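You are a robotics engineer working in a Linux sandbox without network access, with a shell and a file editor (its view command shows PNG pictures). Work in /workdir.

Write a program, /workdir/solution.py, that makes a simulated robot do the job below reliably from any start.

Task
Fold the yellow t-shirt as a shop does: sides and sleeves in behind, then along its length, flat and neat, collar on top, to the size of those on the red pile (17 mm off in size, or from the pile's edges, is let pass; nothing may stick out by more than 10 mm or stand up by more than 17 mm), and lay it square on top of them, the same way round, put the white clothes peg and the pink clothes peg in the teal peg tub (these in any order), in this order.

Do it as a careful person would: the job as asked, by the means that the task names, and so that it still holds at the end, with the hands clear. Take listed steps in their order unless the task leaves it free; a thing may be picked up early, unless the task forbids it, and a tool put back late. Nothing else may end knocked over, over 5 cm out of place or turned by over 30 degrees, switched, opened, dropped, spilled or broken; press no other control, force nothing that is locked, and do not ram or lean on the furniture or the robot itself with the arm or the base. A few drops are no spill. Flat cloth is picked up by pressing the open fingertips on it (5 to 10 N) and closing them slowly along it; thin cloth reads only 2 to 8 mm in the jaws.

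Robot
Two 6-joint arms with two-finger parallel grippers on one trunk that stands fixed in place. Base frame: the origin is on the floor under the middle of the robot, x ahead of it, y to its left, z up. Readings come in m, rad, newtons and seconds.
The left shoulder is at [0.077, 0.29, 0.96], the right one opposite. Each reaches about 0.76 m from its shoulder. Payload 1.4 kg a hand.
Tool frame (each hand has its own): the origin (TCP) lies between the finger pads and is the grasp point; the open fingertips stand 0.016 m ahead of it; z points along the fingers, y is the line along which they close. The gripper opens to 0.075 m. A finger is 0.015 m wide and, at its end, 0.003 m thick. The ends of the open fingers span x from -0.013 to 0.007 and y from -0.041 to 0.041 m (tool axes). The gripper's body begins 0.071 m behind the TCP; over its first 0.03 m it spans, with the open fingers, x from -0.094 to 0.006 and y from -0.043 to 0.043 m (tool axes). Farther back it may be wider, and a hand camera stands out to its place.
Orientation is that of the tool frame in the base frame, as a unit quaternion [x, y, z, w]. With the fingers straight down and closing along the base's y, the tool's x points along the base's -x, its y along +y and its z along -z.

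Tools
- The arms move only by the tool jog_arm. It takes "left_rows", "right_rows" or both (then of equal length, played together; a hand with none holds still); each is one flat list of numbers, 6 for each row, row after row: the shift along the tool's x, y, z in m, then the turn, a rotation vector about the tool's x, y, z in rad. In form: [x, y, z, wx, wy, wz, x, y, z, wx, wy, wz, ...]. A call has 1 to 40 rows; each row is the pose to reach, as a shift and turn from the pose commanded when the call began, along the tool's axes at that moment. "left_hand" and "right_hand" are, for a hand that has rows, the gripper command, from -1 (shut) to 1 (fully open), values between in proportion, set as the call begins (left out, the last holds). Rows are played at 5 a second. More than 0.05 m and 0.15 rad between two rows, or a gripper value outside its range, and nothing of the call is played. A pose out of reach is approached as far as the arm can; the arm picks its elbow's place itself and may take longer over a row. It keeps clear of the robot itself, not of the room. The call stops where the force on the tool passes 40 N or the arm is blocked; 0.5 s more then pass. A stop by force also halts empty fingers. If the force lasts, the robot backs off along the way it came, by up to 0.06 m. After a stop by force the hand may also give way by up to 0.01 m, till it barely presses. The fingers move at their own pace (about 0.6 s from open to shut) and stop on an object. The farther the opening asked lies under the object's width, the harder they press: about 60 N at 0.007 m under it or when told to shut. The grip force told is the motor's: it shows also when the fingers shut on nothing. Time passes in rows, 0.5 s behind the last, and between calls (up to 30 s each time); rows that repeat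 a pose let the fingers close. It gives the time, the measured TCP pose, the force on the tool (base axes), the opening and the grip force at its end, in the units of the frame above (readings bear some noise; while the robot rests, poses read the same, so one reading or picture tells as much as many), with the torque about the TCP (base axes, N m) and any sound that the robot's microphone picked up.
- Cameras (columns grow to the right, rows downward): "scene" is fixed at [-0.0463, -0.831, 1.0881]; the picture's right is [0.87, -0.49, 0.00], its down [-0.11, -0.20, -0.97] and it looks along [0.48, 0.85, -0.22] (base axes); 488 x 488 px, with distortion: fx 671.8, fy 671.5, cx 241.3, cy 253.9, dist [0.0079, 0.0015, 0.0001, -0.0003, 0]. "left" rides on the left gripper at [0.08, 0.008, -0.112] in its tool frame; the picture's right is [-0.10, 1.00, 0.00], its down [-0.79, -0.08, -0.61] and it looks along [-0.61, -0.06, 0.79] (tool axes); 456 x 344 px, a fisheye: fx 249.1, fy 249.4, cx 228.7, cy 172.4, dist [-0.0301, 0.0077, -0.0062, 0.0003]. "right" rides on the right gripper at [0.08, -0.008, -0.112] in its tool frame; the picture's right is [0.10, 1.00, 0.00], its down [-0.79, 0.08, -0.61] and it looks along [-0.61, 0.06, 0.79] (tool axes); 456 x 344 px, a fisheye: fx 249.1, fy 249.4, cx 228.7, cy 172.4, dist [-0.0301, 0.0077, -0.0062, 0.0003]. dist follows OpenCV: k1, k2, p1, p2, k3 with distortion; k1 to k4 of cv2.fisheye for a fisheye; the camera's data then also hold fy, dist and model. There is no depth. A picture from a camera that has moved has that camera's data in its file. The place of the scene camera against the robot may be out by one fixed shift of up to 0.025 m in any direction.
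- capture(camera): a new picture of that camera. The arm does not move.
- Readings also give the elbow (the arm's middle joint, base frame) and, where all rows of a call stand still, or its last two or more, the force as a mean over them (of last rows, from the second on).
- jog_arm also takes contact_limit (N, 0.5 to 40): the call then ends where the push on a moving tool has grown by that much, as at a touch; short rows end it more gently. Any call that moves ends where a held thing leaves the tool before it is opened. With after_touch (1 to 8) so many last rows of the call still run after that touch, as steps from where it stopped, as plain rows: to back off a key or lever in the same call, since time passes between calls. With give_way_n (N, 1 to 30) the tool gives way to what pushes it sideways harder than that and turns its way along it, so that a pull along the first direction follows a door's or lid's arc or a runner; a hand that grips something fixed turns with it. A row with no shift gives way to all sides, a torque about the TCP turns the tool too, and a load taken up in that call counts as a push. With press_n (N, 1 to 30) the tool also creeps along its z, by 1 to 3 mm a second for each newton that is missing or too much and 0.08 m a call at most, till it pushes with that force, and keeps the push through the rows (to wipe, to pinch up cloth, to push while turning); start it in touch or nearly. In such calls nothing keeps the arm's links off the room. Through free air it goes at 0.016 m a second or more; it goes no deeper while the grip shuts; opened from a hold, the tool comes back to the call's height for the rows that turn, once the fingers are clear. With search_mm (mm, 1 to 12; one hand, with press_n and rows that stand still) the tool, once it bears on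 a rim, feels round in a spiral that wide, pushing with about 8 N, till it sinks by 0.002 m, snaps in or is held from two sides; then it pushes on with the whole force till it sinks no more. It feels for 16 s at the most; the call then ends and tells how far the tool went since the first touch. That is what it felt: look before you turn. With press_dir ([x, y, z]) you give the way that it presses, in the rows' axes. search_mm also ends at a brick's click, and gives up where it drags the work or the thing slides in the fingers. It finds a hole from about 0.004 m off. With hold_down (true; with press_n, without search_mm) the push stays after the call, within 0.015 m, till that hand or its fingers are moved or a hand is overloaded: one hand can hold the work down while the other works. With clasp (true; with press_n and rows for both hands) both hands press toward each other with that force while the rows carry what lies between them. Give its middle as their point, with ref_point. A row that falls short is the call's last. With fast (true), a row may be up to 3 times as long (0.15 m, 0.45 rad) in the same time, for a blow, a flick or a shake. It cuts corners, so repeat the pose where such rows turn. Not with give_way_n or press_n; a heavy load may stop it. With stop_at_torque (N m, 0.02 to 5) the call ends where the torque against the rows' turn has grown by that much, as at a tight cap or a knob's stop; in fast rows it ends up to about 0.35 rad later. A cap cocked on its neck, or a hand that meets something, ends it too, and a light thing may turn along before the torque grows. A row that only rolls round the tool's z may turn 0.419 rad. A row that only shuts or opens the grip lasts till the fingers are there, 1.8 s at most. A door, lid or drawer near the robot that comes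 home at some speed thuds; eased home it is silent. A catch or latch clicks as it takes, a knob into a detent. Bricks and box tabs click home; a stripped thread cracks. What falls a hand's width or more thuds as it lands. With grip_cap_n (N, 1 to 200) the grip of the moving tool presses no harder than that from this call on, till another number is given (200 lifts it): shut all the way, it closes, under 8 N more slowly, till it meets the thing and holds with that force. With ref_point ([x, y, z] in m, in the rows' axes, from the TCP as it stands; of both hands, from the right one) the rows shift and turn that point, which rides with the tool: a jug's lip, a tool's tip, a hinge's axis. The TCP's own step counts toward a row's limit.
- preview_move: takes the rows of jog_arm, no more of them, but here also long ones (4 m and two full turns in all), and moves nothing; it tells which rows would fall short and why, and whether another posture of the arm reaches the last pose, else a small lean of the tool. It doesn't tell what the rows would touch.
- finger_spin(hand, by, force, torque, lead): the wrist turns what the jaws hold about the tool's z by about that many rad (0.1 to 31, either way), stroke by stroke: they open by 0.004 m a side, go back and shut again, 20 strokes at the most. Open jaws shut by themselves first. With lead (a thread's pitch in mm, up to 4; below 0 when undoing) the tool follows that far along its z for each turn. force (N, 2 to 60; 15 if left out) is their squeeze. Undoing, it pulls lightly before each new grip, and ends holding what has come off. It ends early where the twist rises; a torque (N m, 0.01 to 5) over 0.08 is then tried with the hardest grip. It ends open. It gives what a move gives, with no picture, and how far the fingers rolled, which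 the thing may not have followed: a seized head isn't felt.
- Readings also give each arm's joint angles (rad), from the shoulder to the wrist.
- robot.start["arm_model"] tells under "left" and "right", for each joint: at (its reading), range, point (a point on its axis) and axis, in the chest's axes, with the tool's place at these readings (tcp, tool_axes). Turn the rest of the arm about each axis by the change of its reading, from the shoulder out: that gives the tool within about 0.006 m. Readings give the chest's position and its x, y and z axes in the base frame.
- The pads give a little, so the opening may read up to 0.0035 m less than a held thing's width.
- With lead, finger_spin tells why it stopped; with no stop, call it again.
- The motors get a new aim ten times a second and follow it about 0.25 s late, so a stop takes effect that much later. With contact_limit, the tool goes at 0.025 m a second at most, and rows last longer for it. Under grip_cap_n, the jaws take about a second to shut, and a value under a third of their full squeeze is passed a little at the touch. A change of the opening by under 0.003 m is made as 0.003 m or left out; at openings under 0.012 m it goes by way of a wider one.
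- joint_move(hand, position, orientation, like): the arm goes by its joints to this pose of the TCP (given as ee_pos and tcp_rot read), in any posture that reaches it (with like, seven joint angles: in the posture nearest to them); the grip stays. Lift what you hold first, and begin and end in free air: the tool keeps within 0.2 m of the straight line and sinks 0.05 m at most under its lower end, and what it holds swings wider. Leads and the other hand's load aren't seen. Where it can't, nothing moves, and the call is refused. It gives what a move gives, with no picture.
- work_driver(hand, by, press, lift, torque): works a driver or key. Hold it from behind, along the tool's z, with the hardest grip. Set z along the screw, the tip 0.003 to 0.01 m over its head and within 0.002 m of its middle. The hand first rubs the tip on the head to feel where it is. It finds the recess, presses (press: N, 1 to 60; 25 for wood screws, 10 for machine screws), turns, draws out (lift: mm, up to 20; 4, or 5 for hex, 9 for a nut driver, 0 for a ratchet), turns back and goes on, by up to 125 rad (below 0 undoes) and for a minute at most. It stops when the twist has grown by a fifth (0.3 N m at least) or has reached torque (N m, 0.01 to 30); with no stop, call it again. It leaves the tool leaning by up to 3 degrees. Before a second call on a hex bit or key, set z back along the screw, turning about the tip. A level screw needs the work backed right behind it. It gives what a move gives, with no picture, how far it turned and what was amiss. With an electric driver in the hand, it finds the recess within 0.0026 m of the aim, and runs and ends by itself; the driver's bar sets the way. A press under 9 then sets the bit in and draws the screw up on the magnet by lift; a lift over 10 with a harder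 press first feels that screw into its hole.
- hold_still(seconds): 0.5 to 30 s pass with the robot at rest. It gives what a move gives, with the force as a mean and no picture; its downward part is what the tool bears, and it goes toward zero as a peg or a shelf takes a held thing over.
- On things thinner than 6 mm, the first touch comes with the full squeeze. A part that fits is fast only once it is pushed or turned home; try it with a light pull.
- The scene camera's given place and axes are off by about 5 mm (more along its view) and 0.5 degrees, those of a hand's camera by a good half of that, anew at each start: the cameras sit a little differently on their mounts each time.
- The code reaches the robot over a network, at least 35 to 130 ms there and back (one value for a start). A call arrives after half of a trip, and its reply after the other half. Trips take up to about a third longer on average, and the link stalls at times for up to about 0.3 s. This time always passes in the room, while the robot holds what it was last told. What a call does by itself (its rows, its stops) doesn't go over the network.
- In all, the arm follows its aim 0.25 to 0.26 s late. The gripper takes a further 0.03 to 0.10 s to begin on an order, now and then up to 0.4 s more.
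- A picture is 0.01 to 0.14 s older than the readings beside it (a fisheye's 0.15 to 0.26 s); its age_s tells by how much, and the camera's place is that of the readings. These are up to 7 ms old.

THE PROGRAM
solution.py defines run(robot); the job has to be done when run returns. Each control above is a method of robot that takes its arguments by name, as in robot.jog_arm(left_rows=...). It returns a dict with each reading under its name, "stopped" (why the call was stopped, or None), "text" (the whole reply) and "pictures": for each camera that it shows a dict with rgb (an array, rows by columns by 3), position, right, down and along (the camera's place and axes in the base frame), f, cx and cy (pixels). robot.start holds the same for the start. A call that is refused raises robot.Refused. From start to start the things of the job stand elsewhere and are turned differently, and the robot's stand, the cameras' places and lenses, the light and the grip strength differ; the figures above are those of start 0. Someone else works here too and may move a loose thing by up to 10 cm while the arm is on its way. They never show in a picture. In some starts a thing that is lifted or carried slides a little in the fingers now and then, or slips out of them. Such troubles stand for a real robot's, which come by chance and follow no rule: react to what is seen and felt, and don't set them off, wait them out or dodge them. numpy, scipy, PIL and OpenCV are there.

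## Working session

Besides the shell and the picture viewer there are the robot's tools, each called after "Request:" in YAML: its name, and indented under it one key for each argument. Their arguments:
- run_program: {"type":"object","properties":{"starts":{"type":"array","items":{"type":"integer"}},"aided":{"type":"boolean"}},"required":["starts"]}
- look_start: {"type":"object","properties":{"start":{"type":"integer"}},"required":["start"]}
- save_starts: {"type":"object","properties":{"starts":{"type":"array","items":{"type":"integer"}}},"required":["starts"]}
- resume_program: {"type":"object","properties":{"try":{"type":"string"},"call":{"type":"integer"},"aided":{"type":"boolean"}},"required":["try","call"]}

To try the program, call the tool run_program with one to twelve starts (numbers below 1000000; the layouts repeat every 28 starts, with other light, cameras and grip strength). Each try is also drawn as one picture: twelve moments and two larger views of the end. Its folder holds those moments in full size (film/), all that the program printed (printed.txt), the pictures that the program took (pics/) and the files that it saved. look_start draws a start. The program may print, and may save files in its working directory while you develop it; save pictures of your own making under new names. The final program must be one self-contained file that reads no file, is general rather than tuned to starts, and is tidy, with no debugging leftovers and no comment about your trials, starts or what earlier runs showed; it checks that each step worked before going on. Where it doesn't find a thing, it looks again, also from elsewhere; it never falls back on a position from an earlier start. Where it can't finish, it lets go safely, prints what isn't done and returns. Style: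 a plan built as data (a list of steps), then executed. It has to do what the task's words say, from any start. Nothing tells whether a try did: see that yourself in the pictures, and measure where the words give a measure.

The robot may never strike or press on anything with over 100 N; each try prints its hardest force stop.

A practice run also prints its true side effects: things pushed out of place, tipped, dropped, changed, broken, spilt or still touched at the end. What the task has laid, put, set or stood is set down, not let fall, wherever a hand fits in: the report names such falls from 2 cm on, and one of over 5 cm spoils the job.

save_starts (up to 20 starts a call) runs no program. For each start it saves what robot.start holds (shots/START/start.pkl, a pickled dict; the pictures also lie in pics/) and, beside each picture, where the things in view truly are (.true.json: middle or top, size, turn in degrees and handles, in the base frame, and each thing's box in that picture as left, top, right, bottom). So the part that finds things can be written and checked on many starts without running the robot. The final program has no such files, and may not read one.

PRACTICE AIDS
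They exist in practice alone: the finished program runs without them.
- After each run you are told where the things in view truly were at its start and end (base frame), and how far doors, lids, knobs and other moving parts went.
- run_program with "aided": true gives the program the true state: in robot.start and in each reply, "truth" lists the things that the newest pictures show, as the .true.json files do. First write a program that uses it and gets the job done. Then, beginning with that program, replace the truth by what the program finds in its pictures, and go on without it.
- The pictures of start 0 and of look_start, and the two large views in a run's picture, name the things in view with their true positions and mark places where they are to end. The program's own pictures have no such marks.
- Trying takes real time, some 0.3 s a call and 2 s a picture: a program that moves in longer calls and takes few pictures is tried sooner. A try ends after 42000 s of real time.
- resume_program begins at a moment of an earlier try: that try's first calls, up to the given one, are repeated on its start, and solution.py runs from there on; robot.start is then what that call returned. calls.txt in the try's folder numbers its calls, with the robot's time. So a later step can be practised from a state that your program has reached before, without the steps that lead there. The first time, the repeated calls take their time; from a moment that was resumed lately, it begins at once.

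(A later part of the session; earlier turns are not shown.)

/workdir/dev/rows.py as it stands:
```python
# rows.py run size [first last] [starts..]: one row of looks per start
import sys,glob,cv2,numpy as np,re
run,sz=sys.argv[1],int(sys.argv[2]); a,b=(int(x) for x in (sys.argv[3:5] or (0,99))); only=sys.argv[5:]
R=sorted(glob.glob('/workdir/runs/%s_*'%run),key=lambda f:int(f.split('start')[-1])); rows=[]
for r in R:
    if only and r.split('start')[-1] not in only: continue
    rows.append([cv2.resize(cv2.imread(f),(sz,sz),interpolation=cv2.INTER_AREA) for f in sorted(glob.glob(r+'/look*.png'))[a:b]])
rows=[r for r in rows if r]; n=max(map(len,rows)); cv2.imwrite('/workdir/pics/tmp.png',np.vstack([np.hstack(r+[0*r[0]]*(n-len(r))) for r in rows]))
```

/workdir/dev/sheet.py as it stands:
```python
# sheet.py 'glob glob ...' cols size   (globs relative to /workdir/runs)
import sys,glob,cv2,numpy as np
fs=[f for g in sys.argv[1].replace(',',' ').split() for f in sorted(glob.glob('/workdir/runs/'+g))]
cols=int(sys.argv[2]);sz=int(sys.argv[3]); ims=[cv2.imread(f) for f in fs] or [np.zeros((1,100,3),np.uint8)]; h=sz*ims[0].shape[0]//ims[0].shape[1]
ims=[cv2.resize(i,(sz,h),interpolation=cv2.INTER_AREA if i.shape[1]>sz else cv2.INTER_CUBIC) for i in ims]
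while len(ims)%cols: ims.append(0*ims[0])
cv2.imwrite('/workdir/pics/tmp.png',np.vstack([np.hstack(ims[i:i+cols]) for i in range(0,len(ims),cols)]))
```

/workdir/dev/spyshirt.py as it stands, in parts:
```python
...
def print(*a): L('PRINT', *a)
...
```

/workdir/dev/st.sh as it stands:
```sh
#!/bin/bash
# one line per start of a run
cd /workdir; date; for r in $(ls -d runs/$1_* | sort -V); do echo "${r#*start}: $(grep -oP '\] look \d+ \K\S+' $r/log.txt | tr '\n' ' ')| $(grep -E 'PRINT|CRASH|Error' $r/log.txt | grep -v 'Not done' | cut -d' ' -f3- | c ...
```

Request:
run_program:
  starts: [56,57,59,60,62,64,68,76,66,67,69,72]
  aided: true

```text
start 56: the program ran to its end; ended at 432 s after 260 calls; force stops 0; side effects: none; picture: runs/043_start56/film.png
truly, at the start (base frame, m): yellow t-shirt middle [0.548, 0.274, 0.766], its own corners (two of the hem, then the upper outer ends) [[0.567, 0.274, 0.741], [0.516, 0.317, 0.741], [0.483, 0.343, 0.745], [0.635, 0.227, 0.741]], the middle of its top edge [0.51, 0.382, 0.741], 24% lying open; white clothes peg middle [0.462, 0.08, 0.748], turned -107.0 degrees; teal peg tub top [0.381, -0.233, 0.744], turned -80.0 degrees; pink clothes peg middle [0.395, -0.083, 0.748], turned -4.0 degrees; teal peg tub middle [0.381, -0.233, 0.76], turned -80.0 degrees; folded red t-shirt middle [0.592, -0.113, 0.771], turned -83.0 degrees; folded red t-shirt middle [0.592, -0.105, 0.75], turned -86.0 degrees
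truly, at the end (base frame, m): yellow t-shirt middle [0.58, -0.05, 0.768], its own corners (two of the hem, then the upper outer ends) [[0.414, 0.096, 0.756], [0.374, -0.102, 0.755], [0.684, -0.197, 0.802], [0.724, 0.059, 0.759]], the middle of its top edge [0.703, -0.056, 0.777], 64% lying open; white clothes peg middle [0.62, -0.273, 0.748], turned 152.0 degrees; pink clothes peg middle [0.517, -0.287, 0.748], turned 41.0 degrees
truly, parts that move: top dark chest of drawers dark drawer slides from 0 (shut) to 313 (open) mm: 0 at the start, 0 to 0 on the way, 0 at the end

start 57: the program ran to its end; ended at 371 s after 228 calls; force stops 1, the hardest at 57 N; side effects: none; picture: runs/043_start57/film.png
truly, at the start (base frame, m): yellow t-shirt middle [0.54, 0.334, 0.766], its own corners (two of the hem, then the upper outer ends) [[0.558, 0.327, 0.741], [0.524, 0.385, 0.741], [0.503, 0.421, 0.745], [0.606, 0.26, 0.741]], the middle of its top edge [0.541, 0.449, 0.741], 24% lying open; white clothes peg middle [0.339, 0.044, 0.748], turned 112.0 degrees; teal peg tub top [0.341, -0.218, 0.744], turned -83.0 degrees; pink clothes peg middle [0.394, -0.064, 0.748], turned 43.0 degrees; teal peg tub middle [0.341, -0.218, 0.76], turned -83.0 degrees; folded red t-shirt middle [0.611, -0.092, 0.771], turned -105.0 degrees
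truly, at the end (base frame, m): yellow t-shirt middle [0.462, 0.236, 0.745], its own corners (two of the hem, then the upper outer ends) [[0.622, 0.444, 0.742], [0.376, 0.462, 0.756], [0.433, 0.118, 0.749], [0.661, 0.101, 0.745]], the middle of its top edge [0.416, 0.041, 0.742], 80% lying open; white clothes peg middle [0.451, -0.22, 0.748], turned 135.0 degrees; teal peg tub top [0.341, -0.218, 0.744], turned -83.0 degrees; pink clothes peg middle [0.552, -0.24, 0.748], turned -58.0 degrees
truly, parts that move: top dark chest of drawers dark drawer slides from 0 (shut) to 313 (open) mm: 0 at the start, 0 to 0 on the way, 0 at the end

start 59: the program ran to its end; ended at 456 s after 262 calls; force stops 0; side effects: none; picture: runs/043_start59/film.png
truly, at the start (base frame, m): yellow t-shirt middle [0.596, 0.038, 0.766], its own corners (two of the hem, then the upper outer ends) [[0.612, 0.028, 0.741], [0.588, 0.091, 0.741], [0.572, 0.13, 0.745], [0.649, -0.045, 0.741]], the middle of its top edge [0.614, 0.151, 0.741], 24% lying open; white clothes peg middle [0.333, -0.132, 0.748], turned 33.0 degrees; teal peg tub top [0.374, -0.352, 0.744], turned -104.0 degrees; pink clothes peg middle [0.379, -0.244, 0.748], turned 145.0 degrees; teal peg tub middle [0.374, -0.352, 0.76], turned -104.0 degrees; folded red t-shirt middle [0.599, -0.29, 0.771], turned -81.0 degrees; folded red t-shirt middle [0.598, -0.281, 0.75], turned -84.0 degrees
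truly, at the end (base frame, m): yellow t-shirt middle [0.419, -0.009, 0.754], its own corners (two of the hem, then the upper outer ends) [[0.484, 0.21, 0.752], [0.52, 0.168, 0.742], [0.471, -0.114, 0.741], [0.361, -0.049, 0.741]], the middle of its top edge [0.349, -0.207, 0.766], 40% lying open; white clothes peg middle [0.613, -0.441, 0.748], turned -30.0 degrees; teal peg tub top [0.374, -0.352, 0.744], turned -104.0 degrees; pink clothes peg middle [0.456, -0.439, 0.748], turned 172.0 degrees; teal peg tub middle [0.374, -0.352, 0.76], turned -104.0 degrees
truly, parts that move: top dark chest of drawers dark drawer slides from 0 (shut) to 313 (open) mm: 0 at the start, 0 to 0 on the way, 0 at the end

start 60: the program ran to its end; ended at 391 s after 238 calls; force stops 0; side effects: none; picture: runs/043_start60/film.png
truly, at the start (base frame, m): yellow t-shirt middle [0.471, 0.214, 0.766], its own corners (two of the hem, then the upper outer ends) [[0.49, 0.211, 0.741], [0.446, 0.262, 0.741], [0.418, 0.293, 0.745], [0.549, 0.154, 0.741]], the middle of its top edge [0.45, 0.328, 0.741], 24% lying open; white clothes peg middle [0.412, 0.062, 0.748], turned -171.0 degrees; teal peg tub top [0.358, -0.208, 0.744], turned -90.0 degrees; pink clothes peg middle [0.349, -0.091, 0.748], turned -65.0 degrees; teal peg tub middle [0.358, -0.208, 0.76], turned -90.0 degrees; folded red t-shirt middle [0.608, -0.126, 0.771], turned -90.0 degrees; folded red t-shirt middle [0.606, -0.123, 0.75], turned -93.0 degrees
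truly, at the end (base frame, m): yellow t-shirt middle [0.483, 0.178, 0.745], its own corners (two of the hem, then the upper outer ends) [[0.641, 0.375, 0.742], [0.398, 0.419, 0.744], [0.456, 0.071, 0.752], [0.662, 0.037, 0.741]], the middle of its top edge [0.415, -0.012, 0.742], 81% lying open; white clothes peg middle [0.443, -0.244, 0.748], turned 147.0 degrees; teal peg tub top [0.358, -0.208, 0.744], turned -90.0 degrees; pink clothes peg middle [0.445, -0.177, 0.748], turned -53.0 degrees
truly, parts that move: top dark chest of drawers dark drawer slides from 0 (shut) to 313 (open) mm: 0 at the start, 0 to 0 on the way, 0 at the end

start 62: the program ran to its end; ended at 462 s after 276 calls; force stops 1, the hardest at 40 N; side effects: none; picture: runs/043_start62/film.png
truly, at the start (base frame, m): yellow t-shirt middle [0.684, 0.153, 0.766], its own corners (two of the hem, then the upper outer ends) [[0.701, 0.146, 0.741], [0.67, 0.205, 0.741], [0.649, 0.242, 0.745], [0.746, 0.077, 0.741]], the middle of its top edge [0.688, 0.268, 0.741], 24% lying open; white clothes peg middle [0.435, -0.135, 0.748], turned -66.0 degrees; teal peg tub top [0.437, -0.352, 0.744], turned -99.0 degrees; pink clothes peg middle [0.424, -0.228, 0.748], turned 3.0 degrees; teal peg tub middle [0.437, -0.352, 0.76], turned -99.0 degrees; folded red t-shirt middle [0.695, -0.279, 0.771], turned -102.0 degrees
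truly, at the end (base frame, m): yellow t-shirt middle [0.534, 0.035, 0.745], its own corners (two of the hem, then the upper outer ends) [[0.676, 0.253, 0.742], [0.415, 0.26, 0.753], [0.525, -0.083, 0.747], [0.696, -0.07, 0.741]], the middle of its top edge [0.494, -0.163, 0.742], 80% lying open; white clothes peg middle [0.528, -0.395, 0.748], turned -52.0 degrees; teal peg tub top [0.437, -0.352, 0.744], turned -99.0 degrees; pink clothes peg middle [0.591, -0.4, 0.748], turned -43.0 degrees; teal peg tub middle [0.437, -0.352, 0.76], turned -99.0 degrees
truly, parts that move: top dark chest of drawers dark drawer slides from 0 (shut) to 313 (open) mm: 0 at the start, 0 to 0 on the way, 0 at the end

start 64: the program ran to its end; ended at 482 s after 274 calls; force stops 0; side effects: none; picture: runs/043_start64/film.png
truly, at the start (base frame, m): yellow t-shirt middle [0.507, 0.295, 0.766], its own corners (two of the hem, then the upper outer ends) [[0.521, 0.282, 0.741], [0.511, 0.348, 0.741], [0.504, 0.39, 0.745], [0.541, 0.202, 0.741]], the middle of its top edge [0.549, 0.402, 0.741], 24% lying open; white clothes peg middle [0.318, 0.006, 0.748], turned -90.0 degrees; teal peg tub top [0.336, -0.217, 0.744], turned -102.0 degrees; pink clothes peg middle [0.44, 0.005, 0.748], turned -2.0 degrees; teal peg tub middle [0.336, -0.217, 0.76], turned -102.0 degrees
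truly, at the end (base frame, m): yellow t-shirt middle [0.554, 0.189, 0.746], its own corners (two of the hem, then the upper outer ends) [[0.627, 0.449, 0.752], [0.48, 0.207, 0.741], [0.688, -0.022, 0.745], [0.334, 0.276, 0.748]], the middle of its top edge [0.464, 0.047, 0.742], 70% lying open; white clothes peg middle [0.419, -0.253, 0.748], turned 161.0 degrees; teal peg tub top [0.336, -0.217, 0.744], turned -102.0 degrees; pink clothes peg middle [0.399, -0.14, 0.748], turned -54.0 degrees
truly, parts that move: top dark chest of drawers dark drawer slides from 0 (shut) to 313 (open) mm: 0 at the start, 0 to 0 on the way, 0 at the end

start 68: the program ran to its end; ended at 390 s after 254 calls; force stops 0; side effects: none; picture: runs/043_start68/film.png
truly, at the start (base frame, m): yellow t-shirt middle [0.492, 0.261, 0.766], its own corners (two of the hem, then the upper outer ends) [[0.511, 0.261, 0.741], [0.46, 0.304, 0.741], [0.427, 0.33, 0.745], [0.579, 0.214, 0.741]], the middle of its top edge [0.453, 0.369, 0.741], 24% lying open; white clothes peg middle [0.396, 0.067, 0.748], turned 21.0 degrees; teal peg tub top [0.37, -0.201, 0.744], turned -126.0 degrees; pink clothes peg middle [0.365, -0.018, 0.748], turned -23.0 degrees; teal peg tub middle [0.37, -0.201, 0.76], turned -126.0 degrees; folded red t-shirt middle [0.626, -0.048, 0.771], turned -96.0 degrees; folded red t-shirt middle [0.624, -0.05, 0.75], turned -99.0 degrees
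truly, at the end (base frame, m): yellow t-shirt middle [0.413, 0.268, 0.748], its own corners (two of the hem, then the upper outer ends) [[0.443, 0.484, 0.745], [0.567, 0.433, 0.751], [0.347, 0.146, 0.756], [0.432, 0.147, 0.749]], the middle of its top edge [0.391, 0.085, 0.742], 50% lying open; white clothes peg middle [0.576, -0.221, 0.748], turned 35.0 degrees; teal peg tub top [0.37, -0.201, 0.744], turned -126.0 degrees; pink clothes peg middle [0.48, -0.221, 0.748], turned -62.0 degrees
truly, parts that move: top dark chest of drawers dark drawer slides from 0 (shut) to 313 (open) mm: 0 at the start, 0 to 0 on the way, 0 at the end

start 76: the program ran to its end; ended at 297 s after 204 calls; force stops 0; side effects: none; picture: runs/043_start76/film.png
truly, at the start (base frame, m): yellow t-shirt middle [0.534, 0.133, 0.766], its own corners (two of the hem, then the upper outer ends) [[0.553, 0.13, 0.741], [0.506, 0.179, 0.741], [0.477, 0.209, 0.745], [0.615, 0.076, 0.741]], the middle of its top edge [0.507, 0.245, 0.741], 24% lying open; white clothes peg middle [0.283, -0.176, 0.748], turned 86.0 degrees; teal peg tub top [0.327, -0.292, 0.744], turned 103.0 degrees; pink clothes peg middle [0.372, -0.088, 0.748], turned -104.0 degrees; teal peg tub middle [0.327, -0.292, 0.76], turned 103.0 degrees; folded red t-shirt middle [0.58, -0.114, 0.771], turned -61.0 degrees; folded red t-shirt middle [0.576, -0.116, 0.75], turned -64.0 degrees
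truly, at the end (base frame, m): yellow t-shirt middle [0.434, 0.247, 0.75], its own corners (two of the hem, then the upper outer ends) [[0.413, 0.471, 0.752], [0.496, 0.437, 0.749], [0.412, 0.172, 0.766], [0.427, 0.166, 0.759]], the middle of its top edge [0.384, 0.062, 0.742], 55% lying open; white clothes peg middle [0.283, -0.176, 0.748], turned 86.0 degrees; teal peg tub top [0.327, -0.292, 0.744], turned 103.0 degrees; pink clothes peg middle [0.586, -0.324, 0.748], turned -145.0 degrees; teal peg tub middle [0.327, -0.292, 0.76], turned 103.0 degrees
truly, parts that move: top dark chest of drawers dark drawer slides from 0 (shut) to 313 (open) mm: 0 at the start, 0 to 0 on the way, 0 at the end

start 66: the program ran to its end; ended at 293 s after 203 calls; force stops 2, the hardest at 60 N; side effects: none; picture: runs/043_start66/film.png
truly, at the start (base frame, m): yellow t-shirt middle [0.532, 0.137, 0.766], its own corners (two of the hem, then the upper outer ends) [[0.55, 0.131, 0.741], [0.514, 0.187, 0.741], [0.491, 0.223, 0.745], [0.6, 0.065, 0.741]], the middle of its top edge [0.528, 0.252, 0.741], 24% lying open; white clothes peg middle [0.404, -0.076, 0.748], turned 179.0 degrees; teal peg tub top [0.277, -0.319, 0.744], turned -89.0 degrees; pink clothes peg middle [0.276, -0.098, 0.748], turned -15.0 degrees; teal peg tub middle [0.277, -0.319, 0.76], turned -89.0 degrees; folded red t-shirt middle [0.52, -0.238, 0.771], turned -77.0 degrees; folded red t-shirt middle [0.519, -0.229, 0.75], turned -80.0 degrees
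truly, at the end (base frame, m): yellow t-shirt middle [0.436, 0.109, 0.745], its own corners (two of the hem, then the upper outer ends) [[0.624, 0.277, 0.742], [0.386, 0.358, 0.758], [0.429, 0.021, 0.75], [0.6, -0.07, 0.744]], the middle of its top edge [0.339, -0.064, 0.742], 78% lying open; white clothes peg middle [0.366, -0.339, 0.748], turned 136.0 degrees; teal peg tub top [0.277, -0.319, 0.744], turned -89.0 degrees; pink clothes peg middle [0.687, -0.332, 0.748], turned 9.0 degrees; teal peg tub middle [0.277, -0.319, 0.76], turned -89.0 degrees; brass oil cup middle [0.32, 0.675, 0.758], turned 180.0 degrees
truly, parts that move: top dark chest of drawers dark drawer slides from 0 (shut) to 313 (open) mm: 0 at the start, 0 to 0 on the way, 0 at the end

start 67: the program ran to its end; ended at 333 s after 219 calls; force stops 0; side effects: none; picture: runs/043_start67/film.png
truly, at the start (base frame, m): yellow t-shirt middle [0.405, 0.173, 0.766], its own corners (two of the hem, then the upper outer ends) [[0.424, 0.173, 0.741], [0.371, 0.213, 0.741], [0.337, 0.238, 0.745], [0.495, 0.13, 0.741]], the middle of its top edge [0.36, 0.278, 0.741], 24% lying open; white clothes peg middle [0.467, -0.072, 0.748], turned -18.0 degrees; teal peg tub top [0.609, -0.262, 0.744], turned -37.0 degrees; pink clothes peg middle [0.514, -0.182, 0.748], turned 21.0 degrees; teal peg tub middle [0.609, -0.262, 0.76], turned -37.0 degrees; folded red t-shirt middle [0.669, 0.063, 0.771], turned -31.0 degrees; folded red t-shirt middle [0.662, 0.069, 0.75], turned -33.0 degrees
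truly, at the end (base frame, m): yellow t-shirt middle [0.44, 0.29, 0.744], its own corners (two of the hem, then the upper outer ends) [[0.692, 0.239, 0.742], [0.61, 0.478, 0.76], [0.331, 0.26, 0.753], [0.406, 0.048, 0.744]], the middle of its top edge [0.243, 0.251, 0.742], 82% lying open; white clothes peg middle [0.636, -0.148, 0.748], turned 2.0 degrees; teal peg tub top [0.609, -0.262, 0.744], turned -37.0 degrees; pink clothes peg middle [0.514, -0.182, 0.748], turned 21.0 degrees

start 69: the program ran to its end; ended at 415 s after 246 calls; force stops 0; side effects: none; picture: runs/043_start69/film.png
truly, at the start (base frame, m): yellow t-shirt middle [0.449, 0.173, 0.766], its own corners (two of the hem, then the upper outer ends) [[0.468, 0.175, 0.741], [0.412, 0.211, 0.741], [0.375, 0.232, 0.745], [0.542, 0.138, 0.741]], the middle of its top edge [0.396, 0.275, 0.741], 24% lying open; white clothes peg middle [0.468, -0.018, 0.748], turned -16.0 degrees; teal peg tub top [0.654, -0.249, 0.744], turned -44.0 degrees; pink clothes peg middle [0.536, -0.129, 0.748], turned -173.0 degrees
truly, at the end (base frame, m): yellow t-shirt middle [0.431, 0.286, 0.746], its own corners (two of the hem, then the upper outer ends) [[0.356, 0.524, 0.755], [0.614, 0.451, 0.742], [0.638, 0.151, 0.746], [0.302, 0.19, 0.743]], the middle of its top edge [0.379, 0.098, 0.746], 87% lying open; white clothes peg middle [0.566, -0.179, 0.748], turned -102.0 degrees; teal peg tub top [0.654, -0.249, 0.744], turned -44.0 degrees; pink clothes peg middle [0.631, -0.156, 0.748], turned 158.0 degrees

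start 72: the program ran to its end; ended at 455 s after 283 calls; force stops 0; side effects: none; picture: runs/043_start72/film.png
truly, at the start (base frame, m): yellow t-shirt middle [0.414, 0.307, 0.766], its own corners (two of the hem, then the upper outer ends) [[0.43, 0.316, 0.741], [0.364, 0.327, 0.741], [0.323, 0.334, 0.745], [0.512, 0.311, 0.741]], the middle of its top edge [0.325, 0.381, 0.741], 24% lying open; white clothes peg middle [0.463, 0.005, 0.748], turned -65.0 degrees; teal peg tub top [0.609, -0.17, 0.744], turned -30.0 degrees; pink clothes peg middle [0.491, -0.089, 0.748], turned 30.0 degrees
truly, at the end (base frame, m): yellow t-shirt middle [0.384, 0.231, 0.754], its own corners (two of the hem, then the upper outer ends) [[0.367, 0.38, 0.744], [0.501, 0.361, 0.751], [0.378, 0.2, 0.745], [0.416, 0.235, 0.762]], the middle of its top edge [0.386, 0.296, 0.756], 32% lying open; white clothes peg middle [0.612, -0.081, 0.748], turned 2.0 degrees; teal peg tub top [0.609, -0.17, 0.744], turned -30.0 degrees; pink clothes peg middle [0.516, -0.135, 0.748], turned 89.0 degrees
```

```bash
cd /workdir && bash dev/st.sh 043; python3 dev/rows.py 043 150 1 13
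```

```text
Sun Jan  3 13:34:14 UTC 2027
56: the_shirt end ends end ends side side side side side | spread the shirt: the shirt could not be spread out; stops 1 [1429|432|c260]
57: the_shirt end ends end ends side side first_side | fold in the first side: the first side is not folded neatly; stops 1 [1064|371|c228]
59: the_shirt end ends end ends side end ends end ends | spread the shirt: the shirt could not be spread out; stops 0 [1415|456|c262]
60: the_shirt end ends end ends side end side first_side | fold in the first side: the first side is not folded neatly; stops 0 [1107|391|c238]
62: the_shirt end ends end ends end ends end ends side | spread the shirt: the shirt could not be spread out; stops 1 [1353|462|c276]
64: the_shirt end ends end ends end ends end ends end | spread the shirt: the shirt could not be spread out; stops 0 [1345|482|c274]
66: the_shirt end ends side side first_side | fold in the first side: the first side is not folded neatly; stops 2 [749|293|c203]
67: the_shirt end ends end ends side side first_side | fold in the first side: the first side is not folded neatly; stops 7 [1060|333|c219]
68: the_shirt end ends end ends side side first_side second_side second_sleeve | fold it along its length: the fingers did not get hold of the shirt; stops 0 [1239|390|c254]
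69: the_shirt end end end ends end end ends end ends | spread the shirt: the shirt could not be spread out; stops 0 [1410|415|c246]
72: the_shirt end ends end ends side side side first_side second_side second_sleeve | fold it along its length: the shirt slipped out of the fingers; stops 7 [1423|454|c283]
76: the_shirt end ends side first_side second_side second_sleeve | fold it along its length: the fingers did not get hold of the shirt; stops 0 [850|297|c204]
```

View /workdir/pics/tmp.png

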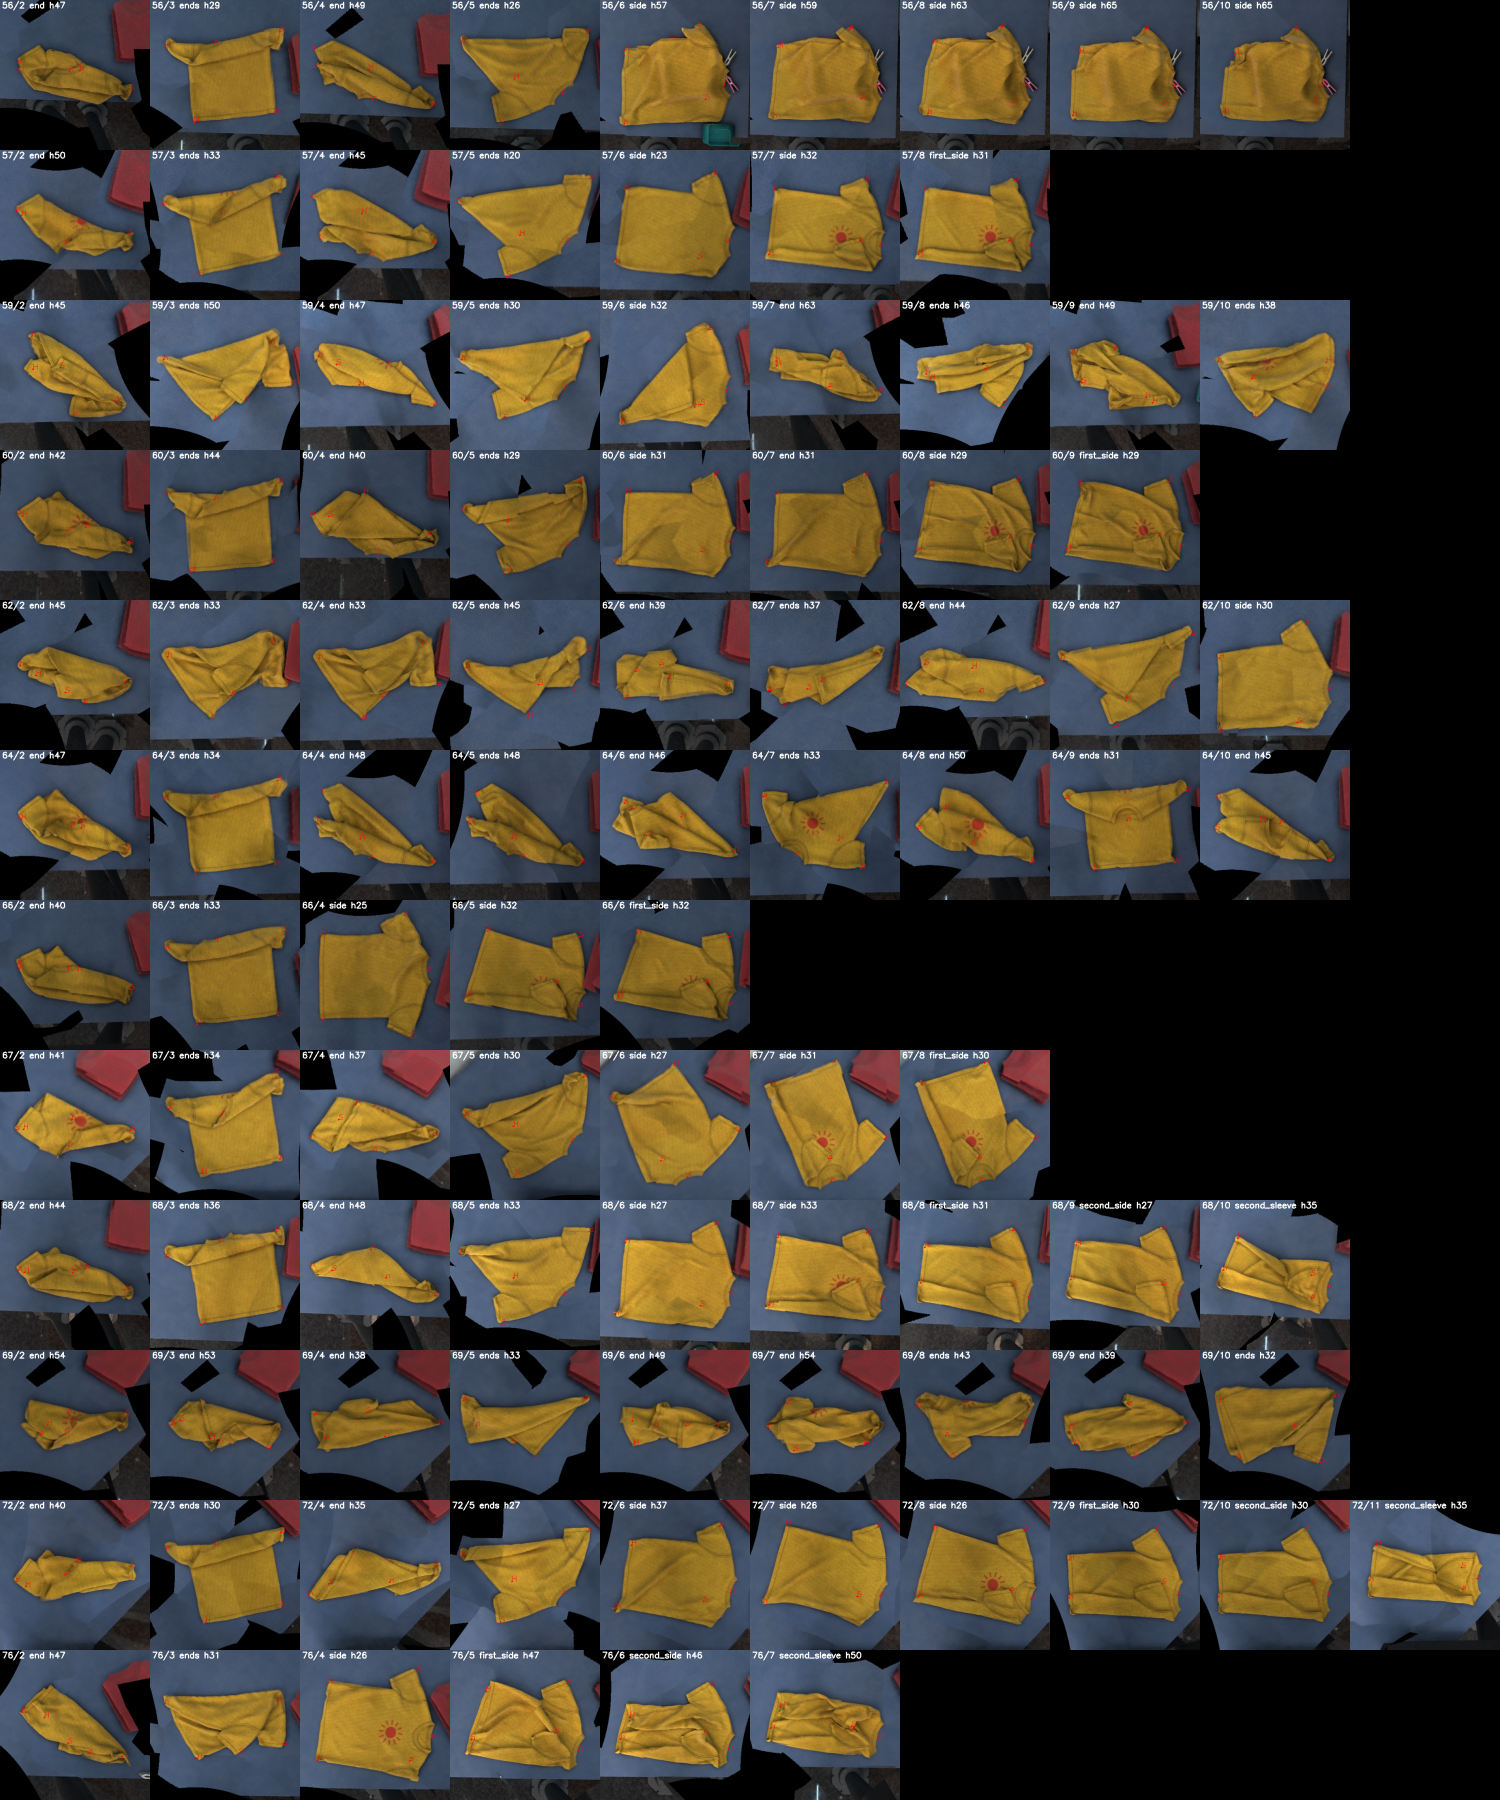

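```bash
cd /workdir && for r in runs/043_*; do echo "${r#*start}: $(grep -E 'try |STEP fold|pinch|open from|follow False|!!' $r/log.txt | python3 -c "
import sys,re
o=[];last=''
for l in sys.stdin:
    t=l.split(']',1)[1].strip()
    if t.startswith(('try','STEP')): last=t.split()[1] if t[0]=='t' else ''.join(w[0] for w in t.split()[-2:]).upper()
    elif t.startswith('open'): w=t[10:]
    elif t.startswith('pinch True'): o.append(last+re.findall(r'\[.*?\]',t)[0].replace(' ',''))
    elif t.startswith('pinch F'): o.append('X'+last+w.replace(' ',''))
    elif t.startswith('follow'): o.append('SLIP')
    else: o.append('!')
print(' '.join(o))")"; done; grep -h '!!' runs/043_*/log.txt | cut -d']' -f2- | cut -c1-150 | sed 's/[0-9]\+/N/g' | sort | uniq -c; grep -A14 "look 5" runs/043_start56/log.txt | cut -c1-110; grep -A12 "look 3" runs/043_start57/log.txt | cut -c1-110
```

```text
56: [17.8] [17.8] end[3.2] ends[3.8,2.4] end[2.4] ends[3.2,2.0] side[1.6,2.2] ! side[2.8,2.0] side[2.2,1.8] side[4.0,2.0] Xside[0.0,2.8] side[2.0,2.2]
57: [18.0] [18.2] end[3.1] ends[2.9,3.6] end[2.6] ends[2.4,2.2] side[2.4,2.9] side[2.6,2.9] ! XFS[18.0,17.8]
59: [18.6] [18.1] end[3.5] ends[3.5,2.2] end[2.4] ends[3.5,3.5] side[2.7,2.4] end[1.9] ends[3.0,5.4] end[3.0] ends[2.2,2.7] end[2.4]
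60: [18.4] [18.6] end[3.0] ends[2.9,2.2] end[3.0] ends[3.7,2.9] side[2.9,2.2] Xend[0.0] side[1.9,2.1] XFS[2.6,0.0]
62: [17.8] X[0.0] [17.8] end[3.3] ends[3.3,2.6] ! Xend[9.9] ends[3.6,2.6] end[2.6] ends[3.0,3.6] end[2.0] ends[3.0,3.3] side[2.3,3.3] side[2.3,3.0]
64: [18.4] X[0.0] [18.9] end[2.6] ends[3.7,2.6] end[2.9] Xends[2.7,0.0] end[1.7] ends[2.7,3.2] end[3.7] ends[3.6,2.6] end[2.7] ends[2.9,2.4]
66: [18.3] [18.1] ! end[2.5] ends[3.2,2.7] side[1.7,2.3] side[2.7,2.7] ! XFS[2.7,0.0]
67: [18.1] end[3.7] ends[3.3,2.2] end[2.6] ends[3.0,2.6] side[2.2,2.2] side[3.0,2.2] ! ! ! SLIP ! ! ! ! XFS[1.9,0.0]
68: [18.2] [17.8] end[3.0] ends[2.6,3.0] end[2.6] ends[3.0,2.6] side[2.3,2.6] side[1.7,3.0] FS[2.3,2.0] SS[2.6] SS[3.0] XIL[2.3,0.0]
69: [19.0] [17.9] end[3.1] end[2.9] end[2.3] ends[3.1,3.4] end[3.6] end[3.5] ends[3.1,2.9] end[2.3] ends[2.0,2.9] side[2.5,1.8]
72: [17.9] [18.2] end[2.5] ends[3.1,2.8] end[3.4] ends[2.2,2.5] side[2.2,2.2] side[2.5,2.2] side[2.2,3.4] FS[2.0,2.0] SS[2.0] SS[2.8] IL[2.8,1.4] ! ! ! SLIP ! ! ! !
76: [18.4] end[3.2] ends[2.0,3.2] side[1.6,2.4] FS[2.0,1.6] SS[2.4] SS[2.8] XIL[0.0,0.0]
      1     !! jog_arm None ["right hand out of reach, approached as far as the arm can: row N (row N: the arm would meet the robot's body; short by N.N m 
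      6     !! jog_arm None ["right hand out of reach, approached as far as the arm can: row N (row N: the arm would meet the robot's body; short by N.N m a
      1     !! jog_arm None ['heard: thud']
      1     !! jog_arm None ['right hand out of reach, approached as far as the arm can: row N (row N: the arm would meet the other arm; short by N.N m an
      4     !! jog_arm None ['right hand out of reach, approached as far as the arm can: row N (row N: the arm would meet the other arm; short by N.N m and 
      1     !! jog_arm None ['right hand out of reach, approached as far as the arm can: row N (row N: the arm would meet the other arm; short by N.N m and N
      1     !! jog_arm None ['the left upper arm leant on something, up to N N']
      1     !! jog_arm stopped in row N (left hand): the force on the tool passed its limit at N N (the readings are from after the stop); the commanded pose
      3     !! jog_arm stopped in row N (right hand): the force on the tool passed its limit at N N (the readings are from after the stop); the commanded pos
[764|279|c188] look 5 ends 0.101 [0.552, 0.222]
[764|279|c188]   pose [0.774, 0.386] 2.31  [0.91, 0.62, 0.45, 0.43]
[764|279|c188]  try side [0.41, 0.221] [0.663, 0.455]
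[766|279|c188]   lay [0.512, 0.112] 3.04
[767|279|c188]   course rl 51 266 3.7
[796|287|c192]   pinch True [1.6, 2.2] [[-14.0, -4.0, 1.0], [-0.0, 1.0, -6.0]]
[864|295|c193]   follow True [1.4, 2.2] [[3.0, 2.0, -0.0], [-2.0, -1.0, -1.0]]
[864|295|c193]   open from [1.4, 2.2]
[883|305|c201] look 6 side 0.123 [0.533, -0.082]
[884|305|c201]   pose [0.525, 0.12] 3.19  [0.04, 0.49, 0.28, 0.51]
[884|305|c201]  try side [0.404, -0.238] [0.389, 0.102]
[885|305|c201]   lay [0.512, 0.112] 3.04
[886|305|c201]   course rl 47 228 3.5
[906|313|c204]    !! jog_arm None ['heard: thud']
[918|314|c205]   pinch True [2.8, 2.0] [[-9.0, -1.0, 2.0], [-5.0, 5.0, -4.0]]
[466|224|c157] look 3 ends 0.098 [0.524, 0.221]
[466|224|c157]   pose [0.371, 0.187] 4.91  [0.0, 0.49, 0.54, 0.67]
[466|224|c157]  try side [0.614, 0.458] [0.363, 0.326]
[466|224|c157]  try side [0.688, 0.041] [0.425, 0.065]
[466|224|c157]  try side [0.612, 0.457] [0.363, 0.326]
[466|224|c157]  try side [0.679, 0.068] [0.425, 0.065]
[466|224|c157]  try side [0.609, 0.383] [0.363, 0.326]
[466|224|c157]  try side [0.675, 0.08] [0.425, 0.065]
[466|224|c157]  try end [0.617, 0.454]
[469|224|c157]   lay [0.375, -0.075] 4.48
[469|224|c157]   course l 53 60 0.0
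[506|233|c161]   pinch True [2.6] [[6.0, 6.0, 1.0]]
[582|242|c162]   follow True [2.4] [[2.0, 2.0, 1.0]]
```

```bash
cd /workdir; for s in 57 62 66; do grep -B3 -A2 '!!' runs/043_start$s/log.txt | grep -v "open from\|RECOV" | cut -c1-125; done; grep -m1 -B4 '!!' runs/043_start67/log.txt | cut -c1-230;  grep -m1 -B4 '!!' runs/043_start72/log.txt | cut -c1-230; grep -h "leant" runs/043*/log.txt | cut -c1-100; grep -h "first \[\|strip" runs/043*/log.txt | cut -c1-200; grep -h -A3 preview dev/x*.py | head -n 8 | cut -c1-260; python3 dev/sheet.py '043_start68/look0[89].png 043_start68/look10.png 043_start72/look09.png 043_start72/look1*.png 043_start76/look0[5-7].png' 3 380
```

```text
[1016|346|c212] STEP fold in the first side
[1017|346|c212]   lay [0.462, 0.5] 2.96
[1018|346|c212]   course lr 44 198 4.4
[1038|354|c215]    !! jog_arm stopped in row 1 (right hand): the force on the tool passed its limit at 57 N (the readings are
[446|232|c168]  try end [0.583, -0.165]
[449|232|c168]   lay [0.488, -0.212] 4.64
[449|232|c168]   course l 59 136 3.7
[477|248|c172]    !! jog_arm stopped in row 2 (left hand): the force on the tool passed its limit at 40 N (the readings are f
[109|140|c117]   follow True [18.1] [[1.0, 2.0, 78.0]]
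[111|142|c119]   follow True [18.1] [[5.0, -0.0, 14.0]]
[112|143|c120]    !! jog_arm stopped in row 3 (right hand): the force on the tool passed its limit at 40 N (the readings are 
[114|146|c124]   at pink peg [0.687, -0.316] 0.18
--
[682|268|c186] STEP fold in the first side
[683|268|c186]   lay [0.388, 0.412] 3.12
[683|268|c186]   course lr 45 99 0.2
[724|277|c190]    !! jog_arm stopped in row 2 (right hand): the force on the tool passed its limit at 60 N (the readings are 
[859|274|c182]  try side [0.343, 0.155] [0.658, 0.304]
[860|274|c182]   lay [0.625, 0.425] 1.92
[860|274|c182]   course rl 45 171 0.2
[894|283|c186]   pinch True [3.0, 2.2] [[-5.0, -5.0, 4.0], [6.0, 2.0, 3.0]]
[946|290|c187]    !! jog_arm None ["right hand out of reach, approached as far as the arm can: row 29 (row 29: the arm would meet the robot's body; short by 0.01 m and 0.035 rad)"]
[1315|428|c266]   strip [[-106, -95, -84, -84, -94, -102], [93, 91, 92, 91, 91, 93]] 0.4212
[1315|428|c266] STEP fold it along its length
[1316|428|c266]   course lr 39 247 0.7
[1349|436|c270]   pinch True [2.8, 1.4] [[5.0, -4.0, 4.0], [-0.0, -1.0, 5.0]]
[1383|440|c271]    !! jog_arm None ['right hand out of reach, approached as far as the arm can: row 21 (row 21: the arm would meet the other arm; short by 0.011 m and 0.07 rad)']
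[1402|444|c275]    !! jog_arm None ['right hand out of reach, approached as far as the arm can: row 
[1418|446|c277]    !! jog_arm None ['the left upper arm leant on something, up to 5 N']
[1085|341|c223]   first [0.048, 0.005] 0.1698 [0.066, 0.069, 0.08, 0.095, 0.109]
[1192|377|c247]   strip [[-115, -98, -81, -78, -94, -103], [90, 91, 90, 90, 90, 91]] 0.414
[1212|392|c242]   first [0.036, -0.002] 0.1244 [0.072, 0.072, 0.08, 0.089, 0.104]
[1315|428|c266]   strip [[-106, -95, -84, -84, -94, -102], [93, 91, 92, 91, 91, 93]] 0.4212
[646|247|c173]   first [-0.029, 0.0] -0.0975 [0.131, 0.123, 0.112, 0.097, 0.076]
[790|284|c197]   strip [[-97, -101, -114, -100, -96, -96], [97, 104, 105, 104, 101, 95]] 0.4252
        try: t = robot.preview_move(**call)['text']
        except robot.Refused as e: t = 'REFUSED ' + str(e)
        out.append((Q, t))
    pickle.dump(out, open('prev.pkl', 'wb'))
```

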